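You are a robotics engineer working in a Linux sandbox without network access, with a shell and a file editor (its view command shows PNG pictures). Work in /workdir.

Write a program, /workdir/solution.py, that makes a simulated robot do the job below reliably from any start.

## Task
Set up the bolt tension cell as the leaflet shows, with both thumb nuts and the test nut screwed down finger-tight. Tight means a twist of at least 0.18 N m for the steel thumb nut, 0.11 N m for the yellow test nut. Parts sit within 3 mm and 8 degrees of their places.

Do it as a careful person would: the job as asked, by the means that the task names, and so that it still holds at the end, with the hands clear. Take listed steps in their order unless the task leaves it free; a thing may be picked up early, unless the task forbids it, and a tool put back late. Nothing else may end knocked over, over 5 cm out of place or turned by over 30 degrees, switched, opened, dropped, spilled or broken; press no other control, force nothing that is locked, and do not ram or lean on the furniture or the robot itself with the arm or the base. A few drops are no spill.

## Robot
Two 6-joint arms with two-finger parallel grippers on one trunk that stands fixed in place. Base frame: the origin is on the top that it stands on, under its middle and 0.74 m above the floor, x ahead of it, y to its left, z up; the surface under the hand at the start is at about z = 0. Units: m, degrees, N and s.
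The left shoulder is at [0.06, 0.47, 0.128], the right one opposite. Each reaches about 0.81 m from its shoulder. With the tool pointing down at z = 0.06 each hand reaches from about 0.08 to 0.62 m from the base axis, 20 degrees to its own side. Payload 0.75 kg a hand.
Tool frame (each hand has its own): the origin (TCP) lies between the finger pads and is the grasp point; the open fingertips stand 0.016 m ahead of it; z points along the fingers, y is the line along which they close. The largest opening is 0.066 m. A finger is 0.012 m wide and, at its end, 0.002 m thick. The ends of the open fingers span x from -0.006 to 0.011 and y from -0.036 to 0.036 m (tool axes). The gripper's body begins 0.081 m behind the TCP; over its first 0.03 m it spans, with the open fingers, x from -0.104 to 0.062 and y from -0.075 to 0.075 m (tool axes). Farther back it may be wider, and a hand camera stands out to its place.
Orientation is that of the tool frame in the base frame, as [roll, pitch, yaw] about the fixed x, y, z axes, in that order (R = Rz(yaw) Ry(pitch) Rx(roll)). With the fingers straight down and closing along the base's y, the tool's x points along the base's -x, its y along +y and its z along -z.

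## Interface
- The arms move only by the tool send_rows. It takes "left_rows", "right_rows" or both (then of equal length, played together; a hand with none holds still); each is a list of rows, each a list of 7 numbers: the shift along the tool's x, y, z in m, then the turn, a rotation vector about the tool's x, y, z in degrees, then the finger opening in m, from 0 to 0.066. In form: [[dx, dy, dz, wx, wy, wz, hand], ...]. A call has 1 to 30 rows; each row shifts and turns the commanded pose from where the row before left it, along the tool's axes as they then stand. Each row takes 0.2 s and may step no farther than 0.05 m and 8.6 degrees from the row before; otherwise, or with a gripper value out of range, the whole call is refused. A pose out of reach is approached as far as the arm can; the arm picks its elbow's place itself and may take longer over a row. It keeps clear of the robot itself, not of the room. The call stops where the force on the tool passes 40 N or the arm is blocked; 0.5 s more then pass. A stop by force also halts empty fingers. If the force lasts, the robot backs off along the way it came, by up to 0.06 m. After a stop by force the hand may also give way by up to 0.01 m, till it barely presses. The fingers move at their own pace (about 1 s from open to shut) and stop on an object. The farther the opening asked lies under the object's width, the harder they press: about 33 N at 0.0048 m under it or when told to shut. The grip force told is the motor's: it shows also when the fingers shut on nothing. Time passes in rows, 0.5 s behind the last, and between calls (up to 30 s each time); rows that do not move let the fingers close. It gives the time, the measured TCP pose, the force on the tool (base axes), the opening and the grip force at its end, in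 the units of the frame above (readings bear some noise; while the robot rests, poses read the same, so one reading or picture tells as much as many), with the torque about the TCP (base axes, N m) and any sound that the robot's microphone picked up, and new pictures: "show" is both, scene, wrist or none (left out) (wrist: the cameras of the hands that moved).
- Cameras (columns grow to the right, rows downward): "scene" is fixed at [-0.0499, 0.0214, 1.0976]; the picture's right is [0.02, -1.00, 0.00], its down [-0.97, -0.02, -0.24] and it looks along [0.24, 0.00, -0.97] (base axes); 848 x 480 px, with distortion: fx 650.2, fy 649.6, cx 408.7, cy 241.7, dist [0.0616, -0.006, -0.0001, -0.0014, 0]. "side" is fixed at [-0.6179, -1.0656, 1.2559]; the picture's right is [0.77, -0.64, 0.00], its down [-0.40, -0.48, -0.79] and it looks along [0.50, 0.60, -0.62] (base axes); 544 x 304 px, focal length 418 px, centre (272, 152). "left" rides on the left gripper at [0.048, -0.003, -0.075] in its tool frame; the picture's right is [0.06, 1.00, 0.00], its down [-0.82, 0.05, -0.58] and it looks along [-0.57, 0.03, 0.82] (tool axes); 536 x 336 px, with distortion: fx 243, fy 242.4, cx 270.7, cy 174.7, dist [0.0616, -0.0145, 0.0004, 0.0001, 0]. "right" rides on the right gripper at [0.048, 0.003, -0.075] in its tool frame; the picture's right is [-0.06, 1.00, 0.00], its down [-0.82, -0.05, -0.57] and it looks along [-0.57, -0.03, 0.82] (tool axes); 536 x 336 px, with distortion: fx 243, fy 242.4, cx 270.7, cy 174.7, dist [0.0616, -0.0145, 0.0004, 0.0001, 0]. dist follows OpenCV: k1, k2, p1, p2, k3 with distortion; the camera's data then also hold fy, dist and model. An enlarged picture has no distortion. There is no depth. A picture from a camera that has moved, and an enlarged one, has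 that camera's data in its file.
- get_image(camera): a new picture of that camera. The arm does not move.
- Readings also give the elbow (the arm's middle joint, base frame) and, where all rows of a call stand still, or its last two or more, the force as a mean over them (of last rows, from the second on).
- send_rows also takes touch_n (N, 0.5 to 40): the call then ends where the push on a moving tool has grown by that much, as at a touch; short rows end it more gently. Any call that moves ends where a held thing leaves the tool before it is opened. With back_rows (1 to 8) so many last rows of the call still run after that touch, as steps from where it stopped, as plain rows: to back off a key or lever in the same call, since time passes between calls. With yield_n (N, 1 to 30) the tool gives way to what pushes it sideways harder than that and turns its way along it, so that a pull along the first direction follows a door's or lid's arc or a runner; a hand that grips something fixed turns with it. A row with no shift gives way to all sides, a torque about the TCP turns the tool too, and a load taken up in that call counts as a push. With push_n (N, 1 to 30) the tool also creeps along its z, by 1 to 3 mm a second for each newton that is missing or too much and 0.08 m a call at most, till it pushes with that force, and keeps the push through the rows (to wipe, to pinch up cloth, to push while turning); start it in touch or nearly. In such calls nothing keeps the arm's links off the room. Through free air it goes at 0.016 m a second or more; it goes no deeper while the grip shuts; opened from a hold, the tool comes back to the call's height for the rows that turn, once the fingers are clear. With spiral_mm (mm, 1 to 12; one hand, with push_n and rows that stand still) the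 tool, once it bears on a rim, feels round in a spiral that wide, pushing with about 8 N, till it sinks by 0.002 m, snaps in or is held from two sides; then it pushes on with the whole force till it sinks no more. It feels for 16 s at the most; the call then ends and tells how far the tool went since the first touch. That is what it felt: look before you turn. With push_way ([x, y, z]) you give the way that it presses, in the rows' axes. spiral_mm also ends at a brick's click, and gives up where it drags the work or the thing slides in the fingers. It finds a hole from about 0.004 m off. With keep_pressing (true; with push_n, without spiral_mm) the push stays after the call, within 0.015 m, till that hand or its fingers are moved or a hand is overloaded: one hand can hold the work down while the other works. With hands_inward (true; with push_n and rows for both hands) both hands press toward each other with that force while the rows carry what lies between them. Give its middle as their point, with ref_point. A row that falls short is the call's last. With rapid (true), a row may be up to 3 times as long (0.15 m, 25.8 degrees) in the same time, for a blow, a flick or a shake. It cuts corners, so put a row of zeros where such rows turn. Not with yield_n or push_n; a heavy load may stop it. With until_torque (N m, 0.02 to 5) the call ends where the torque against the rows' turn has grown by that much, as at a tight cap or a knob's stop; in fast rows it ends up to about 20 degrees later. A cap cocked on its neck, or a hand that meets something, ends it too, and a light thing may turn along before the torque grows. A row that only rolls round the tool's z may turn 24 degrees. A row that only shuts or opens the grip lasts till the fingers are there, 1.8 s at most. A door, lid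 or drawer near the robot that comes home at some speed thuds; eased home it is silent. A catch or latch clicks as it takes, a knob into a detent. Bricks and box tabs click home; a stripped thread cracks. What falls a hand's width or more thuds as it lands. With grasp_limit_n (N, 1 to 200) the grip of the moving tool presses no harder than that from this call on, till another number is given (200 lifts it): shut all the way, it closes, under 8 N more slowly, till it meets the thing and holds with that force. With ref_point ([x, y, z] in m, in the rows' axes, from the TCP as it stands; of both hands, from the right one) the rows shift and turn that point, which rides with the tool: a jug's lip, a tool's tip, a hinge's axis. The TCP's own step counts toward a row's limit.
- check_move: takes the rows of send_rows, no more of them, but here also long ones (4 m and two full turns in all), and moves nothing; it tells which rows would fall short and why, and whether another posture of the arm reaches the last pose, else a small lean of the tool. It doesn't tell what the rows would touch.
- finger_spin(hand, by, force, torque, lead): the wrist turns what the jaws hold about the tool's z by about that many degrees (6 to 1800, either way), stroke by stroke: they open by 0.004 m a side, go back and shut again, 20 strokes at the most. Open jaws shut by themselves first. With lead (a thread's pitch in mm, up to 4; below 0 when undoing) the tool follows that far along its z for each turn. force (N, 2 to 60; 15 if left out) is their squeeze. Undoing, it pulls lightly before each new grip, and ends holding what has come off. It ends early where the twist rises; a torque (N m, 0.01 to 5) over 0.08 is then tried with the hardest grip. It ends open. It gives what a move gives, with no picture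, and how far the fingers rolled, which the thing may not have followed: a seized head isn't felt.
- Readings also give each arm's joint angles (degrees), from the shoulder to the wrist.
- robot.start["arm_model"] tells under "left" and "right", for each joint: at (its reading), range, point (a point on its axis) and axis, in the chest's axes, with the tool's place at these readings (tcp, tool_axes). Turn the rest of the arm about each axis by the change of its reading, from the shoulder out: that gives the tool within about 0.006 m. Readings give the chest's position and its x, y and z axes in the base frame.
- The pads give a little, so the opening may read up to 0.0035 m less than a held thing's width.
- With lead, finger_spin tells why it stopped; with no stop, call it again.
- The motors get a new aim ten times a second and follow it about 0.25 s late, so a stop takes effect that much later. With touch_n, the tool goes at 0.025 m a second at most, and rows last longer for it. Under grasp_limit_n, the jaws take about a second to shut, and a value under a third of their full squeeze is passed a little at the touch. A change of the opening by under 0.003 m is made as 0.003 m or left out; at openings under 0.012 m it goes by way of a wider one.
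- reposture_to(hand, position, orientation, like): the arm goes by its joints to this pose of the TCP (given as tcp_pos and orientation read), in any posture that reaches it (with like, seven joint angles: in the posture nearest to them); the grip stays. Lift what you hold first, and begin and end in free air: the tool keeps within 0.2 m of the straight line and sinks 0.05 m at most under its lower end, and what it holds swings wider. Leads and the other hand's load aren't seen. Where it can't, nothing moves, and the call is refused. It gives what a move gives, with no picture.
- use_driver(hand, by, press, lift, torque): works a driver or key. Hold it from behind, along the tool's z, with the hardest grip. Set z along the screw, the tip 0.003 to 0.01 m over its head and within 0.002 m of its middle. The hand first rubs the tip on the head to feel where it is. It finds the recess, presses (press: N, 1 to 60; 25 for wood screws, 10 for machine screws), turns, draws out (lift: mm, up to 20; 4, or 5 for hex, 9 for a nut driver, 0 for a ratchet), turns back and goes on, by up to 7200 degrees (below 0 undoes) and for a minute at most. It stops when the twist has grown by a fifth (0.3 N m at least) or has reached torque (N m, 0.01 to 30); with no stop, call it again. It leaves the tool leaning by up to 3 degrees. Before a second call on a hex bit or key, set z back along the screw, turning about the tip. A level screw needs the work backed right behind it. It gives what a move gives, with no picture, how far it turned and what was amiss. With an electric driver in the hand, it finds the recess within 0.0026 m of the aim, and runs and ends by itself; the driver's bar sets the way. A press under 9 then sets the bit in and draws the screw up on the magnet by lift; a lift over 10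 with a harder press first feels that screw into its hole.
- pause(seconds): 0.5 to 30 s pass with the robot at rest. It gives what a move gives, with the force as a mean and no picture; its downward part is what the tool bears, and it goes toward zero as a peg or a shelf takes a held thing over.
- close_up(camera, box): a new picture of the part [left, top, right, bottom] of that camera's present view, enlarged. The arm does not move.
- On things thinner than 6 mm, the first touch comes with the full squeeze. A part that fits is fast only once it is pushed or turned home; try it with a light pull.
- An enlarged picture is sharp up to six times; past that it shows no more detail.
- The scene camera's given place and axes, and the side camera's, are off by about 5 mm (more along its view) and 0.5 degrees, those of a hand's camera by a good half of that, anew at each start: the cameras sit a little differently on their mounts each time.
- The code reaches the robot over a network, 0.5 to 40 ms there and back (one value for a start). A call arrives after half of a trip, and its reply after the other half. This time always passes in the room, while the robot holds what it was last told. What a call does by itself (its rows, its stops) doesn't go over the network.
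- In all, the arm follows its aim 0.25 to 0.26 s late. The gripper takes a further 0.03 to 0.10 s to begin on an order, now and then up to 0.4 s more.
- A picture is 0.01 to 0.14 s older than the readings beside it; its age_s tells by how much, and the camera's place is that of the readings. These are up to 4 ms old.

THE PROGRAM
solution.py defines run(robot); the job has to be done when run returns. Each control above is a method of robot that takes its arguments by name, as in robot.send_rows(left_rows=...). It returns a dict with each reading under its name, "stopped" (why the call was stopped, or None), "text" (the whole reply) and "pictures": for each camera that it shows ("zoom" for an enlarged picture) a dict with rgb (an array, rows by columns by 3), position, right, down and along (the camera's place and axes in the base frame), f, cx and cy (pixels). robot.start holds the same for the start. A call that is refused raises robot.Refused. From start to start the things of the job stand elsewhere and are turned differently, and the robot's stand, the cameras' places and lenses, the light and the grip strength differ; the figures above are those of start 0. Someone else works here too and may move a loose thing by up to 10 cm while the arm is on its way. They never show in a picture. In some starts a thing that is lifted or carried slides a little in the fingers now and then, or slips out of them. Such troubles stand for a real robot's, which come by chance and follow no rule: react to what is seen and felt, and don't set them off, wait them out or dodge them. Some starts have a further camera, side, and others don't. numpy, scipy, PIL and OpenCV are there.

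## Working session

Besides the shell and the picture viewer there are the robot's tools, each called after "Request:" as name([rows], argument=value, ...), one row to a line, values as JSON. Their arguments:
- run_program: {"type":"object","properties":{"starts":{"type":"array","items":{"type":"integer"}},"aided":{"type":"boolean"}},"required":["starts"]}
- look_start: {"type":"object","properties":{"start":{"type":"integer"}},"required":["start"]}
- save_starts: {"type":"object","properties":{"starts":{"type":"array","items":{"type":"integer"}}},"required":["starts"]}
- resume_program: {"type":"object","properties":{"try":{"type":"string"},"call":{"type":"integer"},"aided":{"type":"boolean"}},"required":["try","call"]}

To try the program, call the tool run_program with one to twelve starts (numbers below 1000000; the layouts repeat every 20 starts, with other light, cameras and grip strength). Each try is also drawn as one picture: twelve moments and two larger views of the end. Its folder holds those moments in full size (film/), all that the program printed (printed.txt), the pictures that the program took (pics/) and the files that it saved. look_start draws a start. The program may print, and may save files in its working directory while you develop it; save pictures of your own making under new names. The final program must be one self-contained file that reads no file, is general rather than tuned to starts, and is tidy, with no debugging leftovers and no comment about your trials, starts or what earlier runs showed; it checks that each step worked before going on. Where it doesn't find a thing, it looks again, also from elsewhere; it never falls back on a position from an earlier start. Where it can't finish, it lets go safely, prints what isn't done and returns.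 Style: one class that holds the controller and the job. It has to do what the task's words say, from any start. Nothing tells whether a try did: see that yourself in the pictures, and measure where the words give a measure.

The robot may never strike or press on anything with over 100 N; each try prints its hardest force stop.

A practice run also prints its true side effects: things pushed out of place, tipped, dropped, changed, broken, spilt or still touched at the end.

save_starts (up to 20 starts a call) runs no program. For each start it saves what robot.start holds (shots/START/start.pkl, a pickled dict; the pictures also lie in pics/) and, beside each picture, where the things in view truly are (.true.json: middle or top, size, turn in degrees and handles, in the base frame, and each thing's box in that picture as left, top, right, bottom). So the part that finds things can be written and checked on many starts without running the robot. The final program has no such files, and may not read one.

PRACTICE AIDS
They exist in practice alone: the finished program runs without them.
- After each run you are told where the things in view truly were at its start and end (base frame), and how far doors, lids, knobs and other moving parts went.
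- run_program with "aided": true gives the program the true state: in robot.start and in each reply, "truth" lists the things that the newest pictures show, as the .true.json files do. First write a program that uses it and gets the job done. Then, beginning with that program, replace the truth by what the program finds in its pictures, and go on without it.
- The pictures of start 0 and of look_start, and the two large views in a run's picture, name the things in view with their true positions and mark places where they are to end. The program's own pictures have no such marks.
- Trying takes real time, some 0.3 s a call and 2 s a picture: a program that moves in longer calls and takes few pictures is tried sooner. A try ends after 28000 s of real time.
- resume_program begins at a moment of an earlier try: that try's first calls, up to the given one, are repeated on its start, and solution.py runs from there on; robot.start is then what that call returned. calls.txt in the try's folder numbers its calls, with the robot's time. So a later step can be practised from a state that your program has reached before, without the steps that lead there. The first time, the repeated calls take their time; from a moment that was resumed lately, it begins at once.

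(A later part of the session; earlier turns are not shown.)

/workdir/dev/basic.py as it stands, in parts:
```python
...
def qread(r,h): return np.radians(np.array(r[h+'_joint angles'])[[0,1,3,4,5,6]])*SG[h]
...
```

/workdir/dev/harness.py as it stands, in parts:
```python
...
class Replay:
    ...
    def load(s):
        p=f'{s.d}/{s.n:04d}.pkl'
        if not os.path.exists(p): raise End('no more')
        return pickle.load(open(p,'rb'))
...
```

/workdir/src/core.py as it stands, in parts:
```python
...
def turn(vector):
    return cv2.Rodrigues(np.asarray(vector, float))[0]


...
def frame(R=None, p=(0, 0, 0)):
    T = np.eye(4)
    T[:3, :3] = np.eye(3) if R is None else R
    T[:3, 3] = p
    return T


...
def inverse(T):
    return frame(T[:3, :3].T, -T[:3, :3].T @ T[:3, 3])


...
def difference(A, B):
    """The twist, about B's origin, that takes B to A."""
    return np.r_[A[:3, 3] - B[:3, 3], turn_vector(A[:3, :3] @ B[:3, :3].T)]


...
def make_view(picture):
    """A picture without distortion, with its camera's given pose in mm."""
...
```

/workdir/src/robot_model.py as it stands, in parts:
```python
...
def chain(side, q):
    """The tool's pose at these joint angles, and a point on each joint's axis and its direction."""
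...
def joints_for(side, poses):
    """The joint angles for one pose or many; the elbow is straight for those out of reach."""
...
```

Request:
run_program(starts=[3,12], aided=true)

```text
start 3: the program crashed; ended at 373 s after 295 calls; force stops 0; side effects: none; picture: runs/008_start3/film.png
truly, at the start (base frame, m): bolt head holder middle [0.193, -0.027, 0.024], turned 88.0 degrees; yellow test bolt middle [0.42, 0.163, 0.046], turned -161.0 degrees; load cell ring middle [0.365, 0.286, 0.023], turned 18.0 degrees; cell spacer sleeve middle [0.232, 0.029, 0.031], turned -40.0 degrees; cell spacer sleeve middle [0.224, -0.384, 0.031], turned -50.0 degrees; bearing plate middle [0.365, -0.235, 0.025], turned -90.0 degrees; brass bolt bush middle [0.342, 0.349, 0.024], turned 26.0 degrees; hardened washer middle [0.27, -0.185, 0.023], turned -90.0 degrees; steel thumb nut middle [0.295, 0.362, 0.02], turned 126.0 degrees; steel thumb nut middle [0.259, -0.327, 0.02], turned -42.0 degrees; yellow test nut middle [0.415, -0.266, 0.017], turned -95.0 degrees; tension cell base middle [0.31, -0.035, 0.05], turned -90.0 degrees; tension cell work board middle [0.31, -0.035, 0.013], turned -90.0 degrees; tension cell leaflet middle [0.545, -0.035, 0.133], turned -90.0 degrees
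truly, at the end (base frame, m): bolt head holder middle [0.31, -0.035, 0.04], turned 90.0 degrees; yellow test bolt middle [0.295, -0.035, 0.076], turned 148.0 degrees; load cell ring middle [0.3, -0.035, 0.061], turned -12.0 degrees; cell spacer sleeve middle [0.31, 0.019, 0.053], turned -30.0 degrees; cell spacer sleeve middle [0.311, -0.09, 0.053], turned -1.0 degrees; bearing plate middle [0.365, -0.235, 0.025], turned -90.0 degrees; brass bolt bush middle [0.342, 0.349, 0.024], turned 26.0 degrees; hardened washer middle [0.27, -0.185, 0.023], turned -90.0 degrees; steel thumb nut middle [0.295, 0.362, 0.02], turned 126.0 degrees; steel thumb nut middle [0.259, -0.327, 0.02], turned -42.0 degrees; tension cell base middle [0.31, -0.035, 0.05], turned -90.0 degrees; tension cell work board middle [0.31, -0.035, 0.013], turned -90.0 degrees; tension cell leaflet middle [0.545, -0.035, 0.133], turned -90.0 degrees
 835 [ 0.01 -0.37 -0.42  0.13 -0.1   0.01] [0.19 0.22 0.21 0.16 0.16 0.09]
[269]    settle [  0.31  -0.54 -21.02  -0.33   0.2   -0.14] 10.53
[270]    settle [-0.22 -0.77 -1.62 -0.29  0.18 -0.18] 1.15
[271]    settle [0.31 0.23 0.24 0.11 0.13 0.36] 0.42
[273]   look right 0.74 850 [ 0.16  0.    0.24  0.17 -0.05  0.02] [0.14 0.17 0.2  0.17 0.17 0.09]
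[273]    settle [ 0.19  0.22 -0.2   0.03  0.11  0.35] 0.33
[275]   look right 0.75 856 [ 0.08 -0.04 -0.18  0.07 -0.01  0.01] [0.13 0.15 0.17 0.15 0.15 0.08]
[275]  grasp miss [ 0.09 -0.28 -0.06  0.06 -0.08 -0.34] (0.7136638014565594, 692)
[276]  width 16.6 18
[279]   held [  0.65 496.  ] [-0.11 -0.24  0.07  0.01 -0.18  0.01] [0.04 0.03 0.13 0.09 0.09 1.91]
[279]   look right 0.81 258 [-0.12 -0.4   0.12 -0.07  0.13 -0.09] [0.24 0.26 0.4  0.17 0.17 0.09]
[282]   held [  0.65 455.  ] [ 0.06  0.02 -0.16  0.04  0.06  0.03] [0.03 0.05 0.15 0.09 0.11 1.91]
[282]   look right 0.58 833 [-0.91  0.67  0.52 -0.09 -0.29 -0.05] [0.11 0.13 0.11 0.06 0.05 0.05]
[282]    settle [  1.71  -3.14 -22.85   0.71   0.89  -0.34] 11.98
[283]    settle [ 0.69 -0.13  3.19  0.75 -0.17 -0.04] 1.77
[284]    settle [-0.03  0.28 -0.41  0.24  0.11 -0.  ] 0.37
[286]   held [  0.66 526.  ] [ 0.09  0.01 -0.09 -0.01  0.08 -0.01] [0.03 0.04 0.12 0.07 0.09 1.92]
[286]   look right 0.55 816 [-0.54  0.61 -0.13 -0.25 -0.24  0.09] [0.11 0.12 0.08 0.06 0.05 0.05]
[286]  entry miss [ 0.27 -0.01 -0.34  0.56  0.27 -0.1 ]
[287]  entered [ 0.39  0.48  2.61  0.07  0.17 -0.15]
[288]  seated [ 0.34 -0.76 -1.61 -0.01 -0.35  0.57]
[290]   held [  0.35 355.  ] [-0.21 -0.02  0.44  0.22  0.03  0.16] [0.06 0.08 0.29 0.14 0.2  1.92]
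[290]   look right 0.48 1047 [ 0.52  0.27 -0.51 -0.05  0.21  0.1 ] [0.03 0.04 0.06 0.05 0.02 0.05]
[295]   look right 0.62 1856 [ 0.07 -0.11 -0.33  0.07  0.02 -0.04] [0.04 0.05 0.07 0.04 0.03 0.03]
[295]  released sleeve [54.26  0.32 50.54 -0.36  0.13 89.41] (0.7002250434284011, 391)
[295] == checkpoint plate t None cpu 32
Traceback (most recent call last):
  File "solution.py", line 6, in run
    exp1.main(harness.Logger(robot))
    ~~~~~~~~~^^^^^^^^^^^^^^^^^^^^^^^
  File "/workdir/dev/exp1.py", line 23, in main
    t=inverse(seat())@pl.goal
                      ^^^^^^^
AttributeError: 'NoneType' object has no attribute 'goal'

start 12: the program crashed; ended at 363 s after 285 calls; force stops 0; side effects: none; picture: runs/008_start12/film.png
truly, at the start (base frame, m): bolt head holder middle [0.343, 0.206, 0.024], turned -168.0 degrees; yellow test bolt middle [0.394, 0.19, 0.046], turned 144.0 degrees; load cell ring middle [0.311, 0.398, 0.023], turned -112.0 degrees; cell spacer sleeve middle [0.193, 0.028, 0.031], turned 24.0 degrees; cell spacer sleeve middle [0.259, -0.244, 0.031], turned -54.0 degrees; bearing plate middle [0.365, -0.185, 0.025], turned -90.0 degrees; brass bolt bush middle [0.402, 0.378, 0.024], turned -99.0 degrees; hardened washer middle [0.27, -0.135, 0.023], turned -90.0 degrees; steel thumb nut middle [0.298, 0.338, 0.02], turned 47.0 degrees; steel thumb nut middle [0.324, -0.306, 0.02], turned -156.0 degrees; yellow test nut middle [0.389, -0.367, 0.017], turned 24.0 degrees; tension cell base middle [0.31, 0.015, 0.05], turned -90.0 degrees; tension cell work board middle [0.31, 0.015, 0.013], turned -90.0 degrees; tension cell leaflet middle [0.545, 0.015, 0.133], turned -90.0 degrees
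truly, at the end (base frame, m): bolt head holder middle [0.31, 0.014, 0.036], turned 90.0 degrees; yellow test bolt middle [0.31, 0.015, 0.074], turned 150.0 degrees; load cell ring middle [0.31, 0.015, 0.059], turned -150.0 degrees; cell spacer sleeve middle [0.31, 0.069, 0.053], turned 45.0 degrees; cell spacer sleeve middle [0.26, -0.245, 0.031], turned -63.0 degrees; bearing plate middle [0.365, -0.185, 0.025], turned -90.0 degrees; brass bolt bush middle [0.402, 0.378, 0.024], turned -99.0 degrees; hardened washer middle [0.27, -0.135, 0.023], turned -90.0 degrees; steel thumb nut middle [0.298, 0.338, 0.02], turned 47.0 degrees; steel thumb nut middle [0.324, -0.306, 0.02], turned -156.0 degrees; yellow test nut middle [0.389, -0.367, 0.017], turned 24.0 degrees; orange cloth middle [0.279, -0.482, 0.022], its own corners [[0.346, -0.455, 0.017], [0.326, -0.567, 0.022], [0.333, -0.511, 0.052], [0.242, -0.396, 0.001]], 22% lying open; tension cell base middle [0.31, 0.015, 0.05], turned -90.0 degrees; tension cell work board middle [0.31, 0.015, 0.013], turned -90.0 degrees; tension cell leaflet middle [0.545, 0.015, 0.133], turned -90.0 degrees
ok left 0.77 2029 [ 0.1   0.32 -0.67 -0.36 -0.07  0.02] [0.05 0.05 0.06 0.03 0.03 0.03]
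[260]  released sleeve [-54.69   0.2   51.33  -0.23   0.27 134.95] (0.792750533985152, 412)
[260] == checkpoint sleeve t None cpu 28
[260] plan sleeve right 0.0 [ 48.65   0.46 126.18   0.    53.36  -2.35] [59.83 32.2  73.59  0.   74.21 -0.17] 0.0
[266]   look right 0.78 899 [ 0.2   0.88 -0.91 -0.18  0.16  0.03] [0.18 0.23 0.18 0.07 0.08 0.07]
[266]    settle [ -0.69  -3.8  -36.98  -1.47   0.59  -0.08] 18.9
[267]    settle [-1.52 -3.49 -7.9  -1.41  0.8  -0.01] 5.53
[268]    settle [-1.12 -0.55 -4.32 -0.61  0.66 -0.19] 2.52
[271]   look right 0.75 1018 [-0.44  0.2   0.01  0.14 -0.17  0.19] [0.14 0.15 0.15 0.09 0.09 0.1 ]
[271]    settle [  0.89  -0.82 -23.11  -0.53   0.01   0.05] 11.62
[272]    settle [-0.51 -0.31 -0.19 -0.4   0.01  0.26] 0.63
[273]    settle [-1.61 -2.23 -1.28  0.09  0.11  0.05] 2.83
[274]    settle [-1.12 -1.56 -4.81 -0.76  0.67 -0.54] 3.11
[277]   look right 0.77 1063 [ 0.17  0.34 -0.22  0.15  0.07 -0.05] [0.12 0.16 0.13 0.1  0.08 0.12]
[277]    settle [-0.09  0.81  0.75 -0.08 -0.07  0.13] 0.9
[278]    settle [-0.79 -0.47 -0.15  0.07 -0.07  0.12] 0.92
[279]    settle [-0.49 -0.75 -2.51 -0.25  0.33 -0.07] 1.55
[280]    settle [ 0.89  0.7   3.42  0.16 -0.41 -0.07] 2.06
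[283]   look right 0.77 1057 [ 0.04  0.18  0.03  0.07 -0.01 -0.03] [0.1  0.14 0.11 0.09 0.07 0.11]
[283]  grasp miss [ 0.33 -0.02  1.78  0.29 -0.01  0.03] (0.8044927179108315, 713)
[284]  width 16.8 18
Traceback (most recent call last):
  File "solution.py", line 6, in run
    exp1.main(harness.Logger(robot))
    ~~~~~~~~~^^^^^^^^^^^^^^^^^^^^^^^
  File "/workdir/dev/exp1.py", line 25, in main
    j.pick(pl.arm,part,pl.grasp)
    ~~~~~~^^^^^^^^^^^^^^^^^^^^^^
  File "/workdir/src/job.py", line 328, in pick
    self.follow(arm, [raised(self.true_pose(arm), 25)], 5)
    ~~~~~~~~~~~^^^^^^^^^^^^^^^^^^^^^^^^^^^^^^^^^^^^^^^^^^^
  File "/workdir/src/job.py", line 84, in follow
    self.send(arm, commands)
    ~~~~~~~~~^^^^^^^^^^^^^^^
  File "/workdir/src/job.py", line 64, in send
    raise Trouble(f"the {arm.side} arm stopped: {reply['stopped']}")
job.Trouble: the right arm stopped: stopped in row 6 (right hand): the held thing left the tool; the commanded pose is now the measured one
```

```bash
cd /workdir && sed -n 1,135p runs/008_start3/printed.txt | cut -c1-170
```

```text
[8] mount [-0.3   0.29 -1.41 -0.18 -0.04 -0.19] (0.9361509619191314, 536)
[10]   look left 0.8 541 [ 2.51 -2.91 -4.55  1.86 -1.82 -0.65] [0.27 0.17 0.19 0.05 0.1  0.05]
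[12]   look left 0.79 899 [-2.19  1.25  0.69  0.07 -0.92  0.12] [0.23 0.16 0.17 0.04 0.07 0.04]
[14]   look left 0.84 502 [ 1.21 -0.56  0.61 -0.49 -0.27 -0.  ] [0.39 0.33 0.22 0.1  0.11 0.06]
[16]   look left 0.82 284 [-0.89  0.07 -0.51  0.47 -0.35  0.21] [0.58 0.52 0.57 0.15 0.18 0.11]
[18]   look left 0.89 459 [ 0.15  0.83  0.53  0.74 -0.04  0.05] [0.41 0.5  0.38 0.11 0.14 0.05]
[20]   look left 0.82 789 [-0.96  0.92 -0.41 -0.06  0.08 -0.04] [0.16 0.13 0.21 0.05 0.06 0.05]
[30] mount [-0.57 -0.46  3.32  0.2  -0.05 -0.02] (0.9036134816500375, 543)
[32]   look right 0.83 598 [-5.25  7.2   0.79  2.39 -0.83 -2.84] [0.28 0.21 0.3  0.07 0.1  0.06]
[34]   look right 0.77 927 [ 0.04 -0.77 -0.35 -0.02 -0.01 -0.09] [0.25 0.17 0.19 0.04 0.07 0.04]
[36]   look right 0.85 528 [ 0.65  0.29  1.34  0.37 -0.12  0.12] [0.58 0.41 0.22 0.09 0.15 0.08]
[38]   look right 0.8 461 [-2.15 -1.99  0.37 -0.66 -0.09 -0.34] [0.76 0.81 0.56 0.16 0.22 0.12]
[40]   look right 0.84 484 [ 1.73 -1.81 -0.39 -0.34  0.01  0.07] [0.42 0.56 0.38 0.1  0.14 0.06]
[42]   look right 0.74 921 [-0.54  0.29  0.57  0.04  0.17  0.17] [0.17 0.14 0.23 0.05 0.06 0.05]
[42] == checkpoint holder t None cpu 8
[42] plan holder right 0.05 [ 73.34  27.38  87.03   0.    65.58 -14.66] [ 60.2   34.11  73.76   0.    72.14 -29.8 ] 0.0
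[45]   look right 0.76 1062 [ 1.21 -0.07 -1.02  0.28  0.78 -0.07] [0.13 0.19 0.14 0.1  0.09 0.03]
[45]    settle [ -0.88  -1.42 -38.3   -2.14   0.34   0.42] 19.25
[46]    settle [-0.56 -2.06 -7.57 -1.16  0.97 -0.56] 4.4
[47]    settle [-1.42 -1.68 -5.01 -0.74  0.27  0.17] 3.35
[50]   look right 0.65 1087 [-0.09 -0.17  0.37  0.01  0.26  0.09] [0.09 0.34 0.12 0.11 0.1  0.03]
[50]    settle [  1.28   0.56 -15.52   0.59   0.32  -0.07] 7.89
[51]    settle [-1.04  0.03 -1.21  0.19  0.37 -0.42] 1.22
[52]    settle [ 0.43 -0.28  0.03 -0.09 -0.05  0.22] 0.52
[54]   look right 0.66 1118 [-0.29 -0.14 -0.07 -0.01  0.14 -0.03] [0.06 0.32 0.1  0.11 0.11 0.03]
[54]    settle [ 0.78 -0.25  0.06  0.19 -0.06  0.26] 0.83
[55]    settle [-0.35 -0.64 -3.   -0.21  0.15 -0.04] 1.67
[56]    settle [-0.24 -0.82  0.28 -0.31  0.15 -0.03] 0.88
[57]    settle [-0.58 -2.95 -3.62 -0.41  0.05 -0.13] 3.52
[60]   look right 0.66 1125 [ 0.09  0.02 -0.    0.01  0.07  0.07] [0.06 0.29 0.09 0.1  0.09 0.03]
[60]  grasp miss [ 0.68 -0.7  -0.26 -0.06 -0.23 -0.07] (0.5683809201377649, 764)
[61]  width 27.799999999999997 28
[64]   held [  0.51 687.  ] [-0.37 -1.23  0.57  0.26 -0.9   0.03] [0.03 0.03 0.06 0.07 0.16 0.07]
[64]   look right 0.86 326 [ 0.41  1.   -0.21 -0.24 -0.16  0.02] [0.09 0.18 0.13 0.1  0.1  0.03]
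[67]   held [  0.48 600.  ] [ 0.06  0.11 -0.04 -0.26  0.2   0.17] [0.03 0.04 0.07 0.09 0.17 0.08]
[67]   look right 0.79 540 [-0.36 -1.34 -0.43  0.29  0.03 -0.02] [0.05 0.08 0.05 0.07 0.04 0.04]
[67]    settle [  1.28   2.67 -19.69   0.22  -0.37   0.29] 10.28
[68]    settle [ 1.37  0.83  4.04  0.54 -0.62 -0.45] 2.6
[69]    settle [ 0.75  1.33  0.97  0.23 -0.25 -0.06] 1.61
[70]    settle [-0.56  0.56  1.01 -0.09  0.14 -0.17] 0.94
[71]    settle [ 1.25  0.92  0.36  0.13 -0.37  0.34] 1.57
[74]   held [  0.43 690.  ] [ 0.03  0.03 -0.07 -0.35 -0.2  -0.19] [0.04 0.03 0.06 0.08 0.2  0.07]
[74]   look right 0.8 477 [-0.24  1.4   0.16 -0.11 -0.14  0.04] [0.04 0.04 0.05 0.07 0.04 0.05]
[74]  entry miss [ 1.13 -1.04 -0.03 -0.01 -0.44 -0.68]
[74]    settle [ 1.   -1.03 -0.03 -0.01 -0.44 -0.68] 1.46
[75]    settle [-0.98  0.7   0.75  0.06  0.23  0.1 ] 1.27
[76]    settle [ 0.2  -0.32  0.21 -0.23 -0.08  0.11] 0.41
[78]   held [  0.39 662.  ] [ 0.42  0.07 -0.45 -0.23  0.94  0.15] [0.04 0.05 0.07 0.14 0.22 0.07]
[78]   look right 0.8 472 [-0.17  0.18  0.13 -0.08  0.04  0.04] [0.04 0.04 0.05 0.06 0.04 0.05]
[78]  entry miss [ 0.47 -0.07 -0.37  0.8  -0.35  0.24]
[79]  entered [-2.09 -0.59 -3.16  0.1  -0.06  0.26]
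[80]  seated [ -2.7   -1.17 -12.13  -0.72   0.51  -0.04]
[82]   held [  0.45 646.  ] [ 1.09  0.5   0.49 -1.96  6.2  -0.04] [0.04 0.03 0.09 0.09 0.2  0.07]
[82]   look right 0.75 476 [-0.04  0.16 -0.36 -0.   -0.05  0.  ] [0.04 0.03 0.05 0.06 0.04 0.05]
[87]   look right 0.56 1449 [ 0.36 -0.18 -0.02  0.24  0.24 -0.16] [0.06 0.08 0.05 0.04 0.04 0.03]
[87]  released holder [   2.32    1.45   43.94    8.96    5.48 -176.93] (0.2768143830203803, 645)
[87] == checkpoint bolt t None cpu 12
[87] plan bolt left 0.34 [-41.6   22.03  93.16   3.26  55.21 -17.24] [-63.41  31.89  70.25  -0.92  61.23   9.29] 0.308641975308642
[93]   look left 0.72 583 [ 0.1   1.17  0.13 -0.19 -0.15 -0.15] [0.32 0.4  0.27 0.12 0.15 0.05]
[93]    settle [  2.58   0.66 -35.58   0.86   0.27   0.17] 17.99
[94]    settle [-0.94 -0.2  -5.76  0.83  0.75 -0.45] 3.07
[95]    settle [-1.27  0.76 -4.16  0.36  0.48  0.27] 2.57
[98]   look left 0.66 746 [ 0.64 -0.88 -0.94 -0.06  0.09  0.03] [0.24 0.31 0.2  0.13 0.15 0.07]
[98]    settle [  0.26   0.25 -41.06   0.08  -0.26  -0.36] 20.53
[99]    settle [ 0.11  0.08 -0.79  0.01 -0.17 -0.02] 0.43
[101]   look left 0.62 771 [-0.36 -0.36  0.09  0.13 -0.14  0.13] [0.16 0.2  0.17 0.14 0.15 0.1 ]
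[101]    settle [ 0.78 -0.47 -1.24  0.1   0.01  0.1 ] 1.1
[102]    settle [-0.33 -0.45 -1.28 -0.04  0.18  0.16] 0.85
[103]    settle [ 0.11  0.65 -0.92  0.34  0.02 -0.16] 0.82
[104]    settle [-0.45  0.53  1.65 -0.16 -0.09  0.16] 1.08
[107]   look left 0.64 788 [-0.5  -0.24 -0.13  0.05 -0.1   0.03] [0.14 0.17 0.15 0.12 0.13 0.09]
[107]  grasp miss [-0.43  0.05  2.08  0.88  0.56  0.84] (0.6112330258766256, 680)
[108]  width 10.8 12
[111]   held [  0.56 421.  ] [ 0.3   0.74 -0.24  0.22 -0.94 -0.42] [0.16 0.07 0.23 0.07 0.14 0.28]
[111]   look left 0.87 151 [ 0.2  -0.25  0.08  0.05 -0.11  0.  ] [0.21 0.25 0.25 0.16 0.16 0.09]
[114]   held [  0.63 346.  ] [-0.48 -0.03  0.84 -0.01  0.7   0.14] [0.1  0.22 0.23 0.22 0.12 0.28]
[114]   look left 0.65 1134 [ 1.14 -0.37 -2.2  -0.16  0.51 -0.09] [0.08 0.1  0.09 0.06 0.04 0.04]
[114]    settle [ -3.75   3.71 -19.38  -1.58  -0.98  -4.27] 11.12
[115]    settle [-1.72 -2.45  2.81 -0.49  0.07 -0.4 ] 3.32
[116]    settle [ 1.31 -0.22  0.66 -0.13  0.25  0.28] 1.38
[117]    settle [-0.47  0.97  0.94 -0.04 -0.12 -0.01] 1.18
[118]    settle [-0.89 -1.31  0.8  -0.15  0.35 -0.15] 1.64
[121]   held [  0.54 407.  ] [ 0.82  0.02 -0.81  0.17  0.24  0.1 ] [0.06 0.13 0.13 0.16 0.1  0.22]
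[121]   look left 0.63 1166 [-0.34  0.17 -0.24 -0.12  0.07  0.07] [0.06 0.06 0.06 0.05 0.04 0.04]
[121]  entry miss [-0.67 -5.11  0.44  0.88 -1.69  2.43]
[121]    settle [-1.17 -5.39  0.43  0.88 -1.69  2.43] 5.62
[122]    settle [ 0.06 -0.1   0.04  0.01 -0.1  -0.06] 0.13
[124]   held [  0.54 407.  ] [-0.1   0.03  0.19  0.06  0.15  0.08] [0.07 0.14 0.14 0.17 0.11 0.22]
[124]   look left 0.61 1159 [ 0.48  0.15  0.05 -0.17  0.14 -0.09] [0.06 0.11 0.07 0.05 0.04 0.04]
[124]  entry miss [-0.8   1.39 -0.38 -0.86 -0.08  2.55]
[124]    settle [-0.9   1.54 -0.41 -0.86 -0.08  2.55] 1.95
[125]    settle [-0.43  1.22 -0.46  0.14  0.16  0.15] 1.32
[126]    settle [ 0.15  0.2   0.22  0.04 -0.08 -0.39] 0.3
[128]   held [  0.54 405.  ] [-0.   -0.01  0.02 -0.04 -0.05 -0.08] [0.07 0.14 0.14 0.17 0.1  0.21]
[128]   look left 0.56 1171 [-0.14 -0.12 -0.19 -0.18  0.03 -0.24] [0.06 0.07 0.07 0.05 0.04 0.04]
[128]  entry miss [ 1.29 -0.06  0.57  0.06  0.84  1.28]
[128]    settle [ 1.46 -0.11  0.6   0.06  0.84  1.28] 1.58
[129]    settle [-0.66 -1.86 -0.94  0.04 -0.17 -0.15] 2.03
[130]    settle [-0.68 -0.03 -0.16 -0.08  0.2  -0.17] 0.69
[131]    settle [ 0.42 -0.26  0.59 -0.13 -0.03  0.19] 0.58
[132]    settle [-0.66  0.59 -1.46  0.11  0.27 -0.17] 1.15
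[135]   held [  0.57 408.  ] [-0.12 -0.02  0.22 -0.03  0.18  0.27] [0.07 0.13 0.14 0.16 0.1  0.22]
[135]   look left 0.57 1137 [ 0.24  0.14 -0.14 -0.06  0.02  0.01] [0.06 0.08 0.07 0.05 0.04 0.05]
[135]  entry miss [-0.77  0.8  -1.18 -0.02  0.05  0.08]
[136]  entered [ 0.75  0.27 -0.33 -0.17  0.18  0.07]
[137]  seated [ 1.18  0.26  0.04 -0.07  0.21  0.1 ]
[139]   held [  0.58 398.  ] [ 0.24  0.   -0.42 -0.01 -0.27 -0.13] [0.07 0.14 0.14 0.17 0.1  0.21]
[139]   look left 0.57 1188 [ 0.01  0.08 -0.11 -0.07  0.11 -0.05] [0.05 0.06 0.06 0.05 0.04 0.05]
[144]   look left 0.63 1899 [-0.14 -0.13 -0.22  0.06 -0.05 -0.11] [0.08 0.1  0.09 0.04 0.04 0.04]
[144]  released bolt [  -1.49   -3.38   77.47    5.39   -3.16 -119.02] (0.5216222686590216, 376)
[144] == checkpoint ring t None cpu 17
[144] plan ring left 0.46 [-31.55   5.45 123.47   1.2   41.12  -5.39] [-64.21  37.86  62.2    0.78  69.96  -4.42] 0.308641975308642
[147]   look left 0.73 1321 [ 1.59  0.83 -3.11 -0.02 -0.05  0.05] [0.45 0.32 0.2  0.15 0.18 0.14]
[147]    settle [ -0.88   1.62 -27.47   0.28  -0.22   0.22] 13.86
[148]    settle [ 0.35  2.06 -1.58  0.67 -0.12  0.36] 2.25
[149]    settle [ 0.91  0.87  1.82  0.48 -0.12 -0.06] 1.57
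[152]   look left 0.69 1545 [ 0.74  0.14 -0.16 -0.02  0.1   0.  ] [0.4  0.25 0.18 0.14 0.16 0.14]
[152]    settle [  0.73  -0.28 -24.28   0.42  -0.01  -0.37] 12.17
[153]    settle [-0.47  0.36  0.75 -0.3  -0.16  0.04] 0.72
[154]    settle [-0.3   1.22 -1.95  0.23  0.25  0.11] 1.6
[155]    settle [ 1.87 -0.93  0.48  0.07 -0.1  -0.29] 2.11
[158]   look left 0.7 1700 [0.58 0.01 0.33 0.12 0.07 0.05] [0.38 0.19 0.16 0.12 0.15 0.15]
[158]    settle [-0.1  -1.02  0.1  -0.4  -0.    0.31] 1.04
[159]    settle [ 0.29  1.19 -0.11  0.39 -0.22 -0.83] 1.26
[160]    settle [-0.54 -0.2  -0.17 -0.04  0.04  0.38] 0.59
[162]   look left 0.7 1700 [ 0.53  0.11 -0.1   0.06  0.19  0.11] [0.34 0.17 0.15 0.11 0.14 0.13]
[162]  grasp miss [ 0.71 -0.07  0.08  0.42  0.54 -0.31] (0.6914161642392187, 1474)
[163]  width 42.6 43
[166]   held [   0.68 1429.  ] [ 0.4   0.85 -0.33 -0.22 -0.02  0.14] [0.03 0.02 0.04 0.09 0.08 1.92]
[166]   look left 0.81 186 [-0.32 -0.12 -0.1  -0.12  0.09 -0.12] [0.41 0.24 0.32 0.13 0.17 0.12]
[169]   held [   0.63 1343.  ] [-0.24  0.06  0.52  0.03  1.79 -0.09] [0.03 0.04 0.06 0.1  0.13 1.9 ]
[169]   look left 0.69 1059 [-0.87 -0.46  0.42 -0.16 -0.43 -0.01] [0.13 0.15 0.14 0.06 0.05 0.05]
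[169]    settle [  0.67   0.42 -18.69  -2.32  -0.15  -0.62] 9.44
[170]    settle [-0.42 -0.57 -2.33 -0.04  0.73 -0.49] 1.41
[171]    settle [-1.3  -0.09 -2.25  0.12  0.37  0.08] 1.73
```

View /workdir/runs/008_start3/film.png

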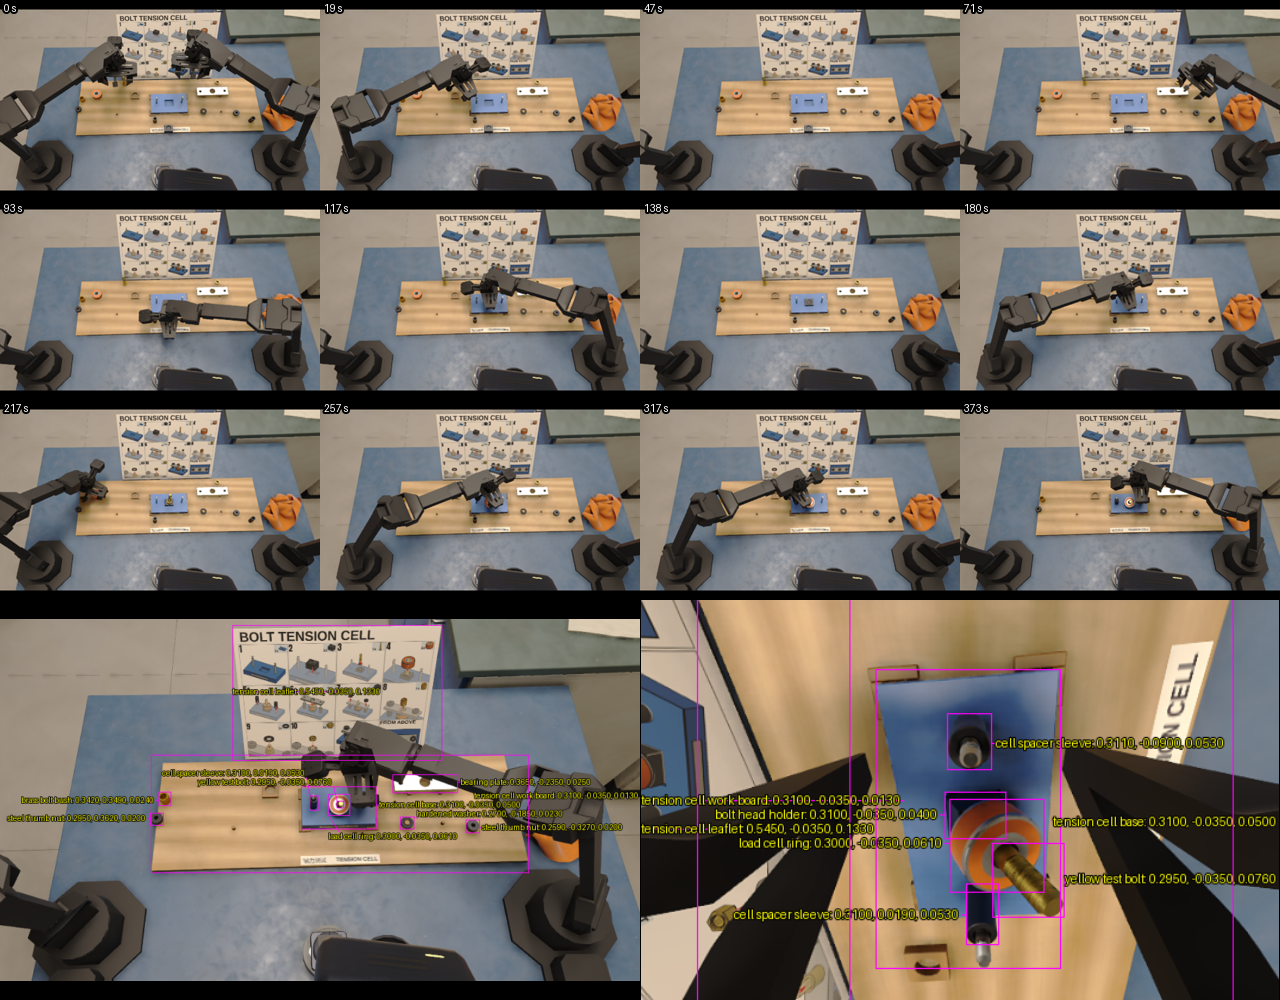

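```bash
cd /workdir && cat > dev/jdata.py <<'E'
from harness import *
import sys
def jdata(run):
    """per send_rows call: side, q before, commanded q per row, q after"""
    out=[]; files=sorted(glob.glob(f'/workdir/runs/{run}/log/[0-9]*.pkl')); cmd={}; q={}
    def rd(r,h): return frame(Rotation.from_euler('xyz',r[h+'_orientation'],degrees=True).as_matrix(),1000*np.array(r[h+'_tcp_pos']))
    for n,f in enumerate(files):
        nm,k,r=pickle.load(open(f,'rb'))
        if nm=='start':
            for h in SHOULDERS: cmd[h]=rd(r,h); q[h]=joints_for(h,cmd[h])
            t=r['time']; continue
        if 'time' not in r: continue
        for h in SHOULDERS:
            if h+'_rows' in k:
                c0=joints_for(h,cmd[h]); cs=[]
                for row in k[h+'_rows']:
                    cmd[h]=cmd[h]@frame(turn(np.array(row[3:6])*DEG),np.array(row[:3])*1000); cs.append(joints_for(h,cmd[h]))
                out.append(dict(n=n,h=h,q0=q[h]/DEG,c0=c0/DEG,cs=np.array(cs)/DEG,q1=joints_for(h,rd(r,h))/DEG,dt=r['time']-t,F=r[h+'_contact_force'],w=r[h+'_grip_width']))
            q[h]=joints_for(h,rd(r,h))
            if 'commanded pose is now' in r['text']: cmd[h]=rd(r,h)
        t=r['time']
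    return out
if __name__=='__main__':
    for d in jdata(sys.argv[1]):
        if int(sys.argv[2])<=d['n']<=int(sys.argv[3]): print(d['n'],d['h'][0],'%2d %.1f'%(len(d['cs']),d['dt']),'dc',d['cs'][-1]-d['c0'],'dq',d['q1']-d['q0'],'e',d['cs'][-1]-d['q1'])
E
./py dev/jdata.py 008_start3 43 135
```

```text
43 r 17 4.6 dc [ 19.    22.86 -21.66  -3.62  20.    -7.39] dq [ 19.5   23.08 -22.6   -4.05  19.86  -6.39] e [-0.23  0.9   0.12  0.45 -0.09 -0.39]
46 r  8 2.8 dc [ 0.65  2.5   1.88 -1.   -3.44  0.04] dq [ 0.44  2.51  2.08 -0.98 -3.84 -0.16] e [-0.02  0.89 -0.09  0.43  0.3  -0.2 ]
47 r  2 1.0 dc [-0.52  0.42 -1.16  0.58  0.72  0.57] dq [-0.35  0.55 -0.4   0.59  0.46  0.16] e [-0.19  0.76 -0.85  0.42  0.56  0.21]
48 r  2 0.9 dc [ 0.37  0.34  1.09  0.    0.07 -0.78] dq [ 0.17  0.28  0.37  0.01  0.3  -0.02] e [ 0.01  0.83 -0.13  0.42  0.32 -0.54]
51 r  9 2.8 dc [-0.6   0.99  1.47  0.51 -3.18 -0.45] dq [-0.29  1.06  1.17  0.07 -2.63 -0.65] e [-0.3   0.76  0.17  0.86 -0.23 -0.34]
52 r  2 0.9 dc [-0.03 -1.31  0.18  0.31 -0.23  0.8 ] dq [-0.03 -0.02  0.29  0.54 -0.42  0.39] e [-0.3  -0.53  0.06  0.63 -0.04  0.07]
55 r  2 1.3 dc [-0.1  -1.4   0.22 -0.14 -0.31 -0.89] dq [-0.08 -0.39  0.03 -0.09 -0.09 -0.36] e [-0.32 -1.54  0.24  0.58 -0.26 -0.47]
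56 r  3 1.2 dc [ 0.1   2.65  0.12  0.16 -0.14  0.23] dq [ 0.01  0.23  0.3   0.03 -0.62  0.01] e [-0.23  0.88  0.07  0.72  0.22 -0.25]
57 r  2 0.9 dc [-0.01 -0.47 -1.07  0.03  0.58 -0.03] dq [-0.01  0.03 -0.86  0.14  0.77 -0.18] e [-0.23  0.38 -0.14  0.61  0.04 -0.1 ]
58 r  3 1.2 dc [ 0.03 -0.47  1.17 -0.36 -0.39  0.38] dq [-0.07  0.04  0.74 -0.06 -0.58  0.26] e [-0.13 -0.12  0.29  0.32  0.23  0.02]
61 r  2 1.7 dc [0. 0. 0. 0. 0. 0.] dq [-0.01 -0.05  0.15 -0.11 -0.13 -0.07] e [-0.12 -0.07  0.14  0.42  0.36  0.08]
62 r  9 2.4 dc [-0.   -3.41 -2.62  0.07  3.92 -0.31] dq [ 0.02 -2.17 -1.15 -0.07  3.61  0.08] e [-0.15 -1.31 -1.33  0.56  0.67 -0.3 ]
65 r 12 3.4 dc [-12.81   9.14 -16.33  -0.43   9.87 -14.54] dq [-12.67   7.27 -16.84  -0.13   9.95 -14.34] e [-0.29  0.57 -0.82  0.26  0.59 -0.51]
68 r 10 3.0 dc [ 0.33  1.63  2.65 -0.16 -3.68  0.  ] dq [ 0.09  1.84  1.45  0.04 -2.89 -0.63] e [-0.05  0.36  0.38  0.06 -0.21  0.13]
69 r  3 1.2 dc [-0.05 -2.63  0.06 -0.18 -0.26  0.45] dq [-0.03 -0.54  0.34 -0.15 -0.26  0.39] e [-0.07 -1.73  0.1   0.04 -0.2   0.18]
70 r  2 0.9 dc [ 0.08  1.77 -0.86 -0.07 -0.07  0.09] dq [-0.01 -0.06  0.12 -0.18 -0.53 -0.08] e [ 0.02  0.1  -0.87  0.15  0.25  0.35]
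71 r  2 1.0 dc [ 0.07  0.51 -0.26  0.49  0.53  0.14] dq [ 0.02  0.04 -0.19  0.35  0.61  0.45] e [ 0.07  0.58 -0.94  0.29  0.18  0.05]
72 r  2 0.9 dc [-0.04  0.04 -0.12 -0.51 -0.29 -0.76] dq [ 0.02  0.03 -0.08 -0.07 -0.11 -0.76] e [ 0.01  0.59 -0.99 -0.15 -0.    0.05]
75 r  3 1.5 dc [-0.14 -2.54  1.39 -0.33 -0.37  1.  ] dq [-0.05 -0.26  0.62 -0.62 -0.63  0.88] e [-0.08 -1.69 -0.22  0.14  0.25  0.17]
76 r  2 0.9 dc [ 0.16  1.68 -1.    0.47  0.38 -0.41] dq [ 0.01 -0.04 -0.04  0.42 -0.01 -0.08] e [ 0.07  0.03 -1.18  0.18  0.65 -0.17]
79 r 10 3.0 dc [-0.36 -1.99  2.79  0.1  -2.83 -0.33] dq [-0.27 -0.04  0.79  0.11 -1.52 -0.27] e [-0.02 -1.92  0.82  0.18 -0.66 -0.23]
80 r  9 2.3 dc [ 0.27  2.94  0.95 -0.08 -1.61  0.14] dq [ 0.   -0.55  0.99 -0.08 -1.44 -0.26] e [ 0.24  1.58  0.78  0.18 -0.82  0.16]
83 r  2 1.5 dc [0. 0. 0. 0. 0. 0.] dq [ 0.06  1.12  0.41  0.05 -0.89 -0.02] e [0.18 0.46 0.36 0.12 0.08 0.18]
84 r 12 3.0 dc [-0.24 -4.29 -5.66  0.04  6.82 -0.3 ] dq [-0.06 -2.23 -4.93 -0.05  6.74 -0.25] e [ 0.   -1.6  -0.37  0.21  0.16  0.12]
85 r  2 1.3 dc [0. 0. 0. 0. 0. 0.] dq [-0.02 -0.2  -0.01  0.03 -0.02 -0.03] e [ 0.03 -1.4  -0.36  0.18  0.17  0.15]
88 r 30 7.2 dc [-92.78 -50.83  43.14   1.7   11.32  25.33] dq [-93.41 -52.    43.96   3.04  11.14  24.7 ] e [ 0.66 -0.23 -1.18 -1.16  0.35  0.79]
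89 r  5 1.5 dc [-14.66   8.87  -7.91   0.23  -0.62   2.62] dq [-14.51   9.18  -8.19   0.2   -0.54   2.28] e [ 0.51 -0.54 -0.91 -1.13  0.27  1.13]
90 l 30 6.6 dc [-89.3   26.72 -30.5    1.79  -8.18 -18.  ] dq [-90.09  27.44 -31.17   2.78  -7.79 -19.17] e [-0.3  -1.35  0.13  0.2  -0.36 -0.19]
91 l  6 1.7 dc [ -0.15   3.71  12.97   0.14 -14.62  -0.64] dq [ -0.44   1.39  13.72   0.02 -15.14  -0.75] e [-0.01  0.98 -0.61  0.31  0.16 -0.08]
94 l  8 2.7 dc [ 0.03  1.47  3.78  0.52 -5.29 -0.87] dq [ 0.13  1.72  3.39  0.56 -5.41 -0.84] e [-0.1   0.73 -0.22  0.27  0.28 -0.11]
95 l  2 0.9 dc [-0.23  0.42 -1.2   0.05  0.71  0.85] dq [-0.09  0.53 -0.55  0.06  0.49  0.65] e [-0.24  0.62 -0.87  0.26  0.51  0.09]
96 l  2 1.0 dc [ 0.04  0.24  1.04 -0.16 -0.01 -0.71] dq [-0.    0.18  0.25 -0.16  0.24 -0.26] e [-0.2   0.68 -0.08  0.26  0.25 -0.36]
99 l 17 4.3 dc [-0.03  2.67  4.15  0.4  -7.2  -0.12] dq [-0.06  2.73  3.95  0.24 -6.72 -0.07] e [-0.17  0.63  0.12  0.41 -0.23 -0.41]
102 l  2 1.3 dc [ 0.05  0.3  -1.23  0.06  0.32 -0.17] dq [ 0.    0.12 -0.19  0.25  0.03 -0.04] e [-0.12  0.8  -0.92  0.23  0.06 -0.54]
103 l  2 0.9 dc [-0.    0.12  0.21 -0.54 -0.09 -0.09] dq [ 0.    0.03  0.02 -0.38 -0.17 -0.18] e [-0.12  0.89 -0.73  0.08  0.14 -0.46]
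104 l  2 1.0 dc [-0.    0.1  -0.19  0.51  0.27  0.55] dq [-0.05  0.48 -0.27  0.29  0.2   0.16] e [-0.07  0.51 -0.65  0.3   0.21 -0.06]
105 l  2 0.9 dc [ 0.22 -2.72  0.98 -0.32 -0.38 -0.55] dq [ 0.16 -0.69  0.38 -0.21 -0.29 -0.29] e [-0.02 -1.52 -0.04  0.19  0.12 -0.33]
108 l  2 1.5 dc [0. 0. 0. 0. 0. 0.] dq [ 0.01 -0.07  0.22  0.05 -0.06 -0.41] e [-0.03 -1.46 -0.27  0.14  0.18  0.09]
109 l  8 2.1 dc [ 0.11 -1.98 -2.83 -0.13  4.23  0.26] dq [ 0.14 -1.91 -2.32  0.02  4.04  0.24] e [-0.06 -1.53 -0.78 -0.    0.37  0.11]
112 l 18 4.5 dc [-22.15  12.48 -24.92  -4.36   7.88  26.09] dq [-22.18  10.4  -24.75  -3.94   7.96  25.96] e [-0.03  0.55 -0.95 -0.43  0.28  0.24]
115 l 13 3.8 dc [ 0.49 -3.75  7.73 -0.9  -7.16  5.05] dq [ 0.38 -1.49  7.1  -1.04 -6.9   4.86] e [ 0.08 -1.71 -0.32 -0.29  0.03  0.44]
116 l  3 1.1 dc [-0.53 -0.06 -0.9  -0.28  0.19  0.24] dq [-0.35 -0.21  0.01 -0.12 -0.18  0.38] e [-0.1  -1.56 -1.23 -0.45  0.39  0.3 ]
117 l  2 1.0 dc [ 0.48  2.42 -0.23 -0.19  0.1  -0.46] dq [ 0.23  0.45 -0.7  -0.37  0.34  0.  ] e [ 0.16  0.41 -0.75 -0.27  0.16 -0.16]
118 l  2 0.9 dc [-0.26 -2.43  0.92  0.55 -0.32 -0.  ] dq [-0.03 -0.46  0.77  0.55 -0.43 -0.28] e [-0.07 -1.56 -0.6  -0.27  0.26  0.12]
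119 l  2 1.0 dc [ 0.09  2.25 -0.78 -0.63  0.42  0.44] dq [-0.03  0.23 -0.36 -0.5   0.35  0.49] e [ 0.05  0.46 -1.02 -0.39  0.33  0.07]
122 l 10 3.0 dc [-1.66  0.89 -1.58  3.72  0.72 -5.23] dq [-1.42  0.86 -1.59  3.35  0.71 -4.82] e [-0.2   0.49 -1.01 -0.03  0.35 -0.34]
125 l  8 2.6 dc [-0.22 -2.96  2.19  0.65 -1.78 -3.09] dq [-0.25 -0.73  1.42  0.72 -1.65 -2.97] e [-0.16 -1.74 -0.25 -0.1   0.22 -0.47]
126 l  2 0.9 dc [ 0.26 -0.08  0.17 -0.29  0.27 -0.09] dq [-0.02 -0.08  0.22  0.03  0.06 -0.59] e [ 0.11 -1.75 -0.29 -0.41  0.42  0.04]
129 l  3 1.6 dc [ 0.32  2.59 -1.53 -0.42  0.92 -1.1 ] dq [ 0.48  0.1  -0.57 -0.65  0.94 -0.84] e [-0.05  0.75 -1.25 -0.19  0.41 -0.22]
130 l  2 1.0 dc [-0.4   0.21 -0.23  0.37 -0.15 -0.08] dq [-0.24  0.35 -0.42  0.51  0.03 -0.39] e [-0.2   0.61 -1.05 -0.33  0.22  0.09]
131 l  2 0.9 dc [ 0.2  -2.04  0.79 -0.31 -0.06  0.49] dq [ 0.01 -0.03  0.16 -0.33 -0.01  0.46] e [-0.01 -1.4  -0.43 -0.31  0.16  0.12]
132 l  2 0.9 dc [-0.02  0.54 -0.73  0.14 -0.02 -0.36] dq [-0.04 -0.04 -0.26  0.32 -0.03 -0.49] e [-0.   -0.81 -0.9  -0.49  0.18  0.25]
133 l  2 1.0 dc [ 0.07  0.78  0.75 -0.12  0.05  0.51] dq [ 0.   -0.    0.   -0.18  0.01  0.57] e [ 0.07 -0.03 -0.16 -0.43  0.21  0.19]
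```

```bash
cd /workdir && cat > tmp/t.py <<'E'
from harness import *
def rd(r,h): return frame(Rotation.from_euler('xyz',r[h+'_orientation'],degrees=True).as_matrix(),1000*np.array(r[h+'_tcp_pos']))
for run in('008_start3','008_start12'):
  D={h:[] for h in SHOULDERS}; P={h:[] for h in SHOULDERS}; M={h:[] for h in SHOULDERS};M2={h:[] for h in SHOULDERS}
  for f in sorted(glob.glob(f'runs/{run}/log/[0-9]*.pkl')):
    nm,k,r=pickle.load(open(f,'rb'))
    if 'time' in r:
        last=r
        for h in SHOULDERS:
            if h+'_rows' in k:
                D[h].append((joints_for(h,rd(r,h))-B.qread(r,h))/DEG); P[h].append(difference(rd(r,h),chain(h,B.qread(r,h))[0])*K)
    elif nm=='close_up' and k['box'][2]-k['box'][0]>530:
        h=k['camera']; G=make_view(r['pictures']['zoom']).T
        M[h].append(inverse(rd(last,h))@G); M2[h].append(inverse(chain(h,B.qread(last,h))[0])@G)
  for h in SHOULDERS:
    print(run,h,'q diff',np.std(D[h],0),np.mean(D[h],0),'pose diff',np.std(P[h],0))
    print('   cam vs tcp',np.std([difference(m,M[h][0])*K for m in M[h]],0),'cam vs joints',np.std([difference(m,M2[h][0])*K for m in M2[h]],0))
print(last['text']); print({k:v for k,v in pickle.load(open('runs/008_start3/log/0010.pkl','rb'))[2]['pictures']['zoom'].items() if k!='rgb'})
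E
./py tmp/t.py | cut -c1-400
```

```text
008_start3 left q diff [0.04 0.04 0.05 0.05 0.05 0.06] [-0.   -0.03 -0.01 -0.   -0.01 -0.05] pose diff [0.28 0.24 0.28 0.06 0.04 0.05]
   cam vs tcp [0.23 0.49 0.2  0.04 0.04 0.04] cam vs joints [0.27 0.48 0.31 0.04 0.05 0.04]
008_start3 right q diff [0.03 0.04 0.05 0.05 0.04 0.05] [-0.01 -0.03 -0.02  0.01  0.01  0.04] pose diff [0.21 0.22 0.31 0.06 0.05 0.05]
   cam vs tcp [0.48 0.46 0.19 0.05 0.04 0.03] cam vs joints [0.54 0.5  0.26 0.05 0.05 0.04]
008_start12 left q diff [0.03 0.04 0.06 0.04 0.06 0.05] [-0.   -0.03 -0.01 -0.   -0.01 -0.04] pose diff [0.23 0.25 0.29 0.05 0.05 0.05]
   cam vs tcp [0.38 0.72 0.16 0.05 0.04 0.03] cam vs joints [0.39 0.71 0.27 0.06 0.05 0.04]
008_start12 right q diff [0.04 0.04 0.04 0.05 0.05 0.06] [ 0.   -0.   -0.05 -0.01  0.02  0.04] pose diff [0.24 0.23 0.24 0.06 0.05 0.06]
   cam vs tcp [0.34 0.78 0.21 0.04 0.05 0.03] cam vs joints [0.39 0.78 0.31 0.07 0.06 0.04]
time: 362.9
left_tcp_pos: [0.2559, 0.6841, 0.2216]
left_orientation: [-176.3, -1.8, -133.9]
left_contact_force: [-0.1, -0.2, 0.5]
left_moment: [-0.01, 0.04, -0.04]
left_grip_width: 0.0658
left_grip_force: 0.0
left_joint angles: [-50.0, -11.7, 0.0, 104.3, 3.5, 89.6, -3.9]
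left_elbow: [0.058, 0.4682, 0.4341]
right_tcp_pos: [0.2611, -0.2406, 0.075]
right_orientation: [-178.6, 1.6, -129.0]
right_contact_force: [-0.7, -0.6, -2.7]
right_moment: [0.06, -0.04, 0.0]
right_grip_width: 0.0
right_grip_force: 20.9
right_joint angles: [49.7, -3.1, 0.0, 124.5, -1.7, 57.0, -0.5]
right_elbow: [0.0881, -0.437, 0.4309]
right joints allow a turn about the tool's z of: [170.0, -170.0]
chest position: [-0.0001, 0.0002, 0.128]
chest axes: [[1.0, 0.0, 0.0], [0.0, 1.0, 0.0], [0.0, 0.0, 1.0]]
stopped in row 6 (right hand): the held thing left the tool; the commanded pose is now the measured one
{'position': array([0.25, 0.07, 0.25]), 'right': array([-0.06,  1.  , -0.01]), 'down': array([0.81, 0.05, 0.58]), 'along': array([ 0.58,  0.03, -0.81]), 'f': 245.4, 'cx': 270.4, 'cy': 172.3, 'age_s': 0.039}
```

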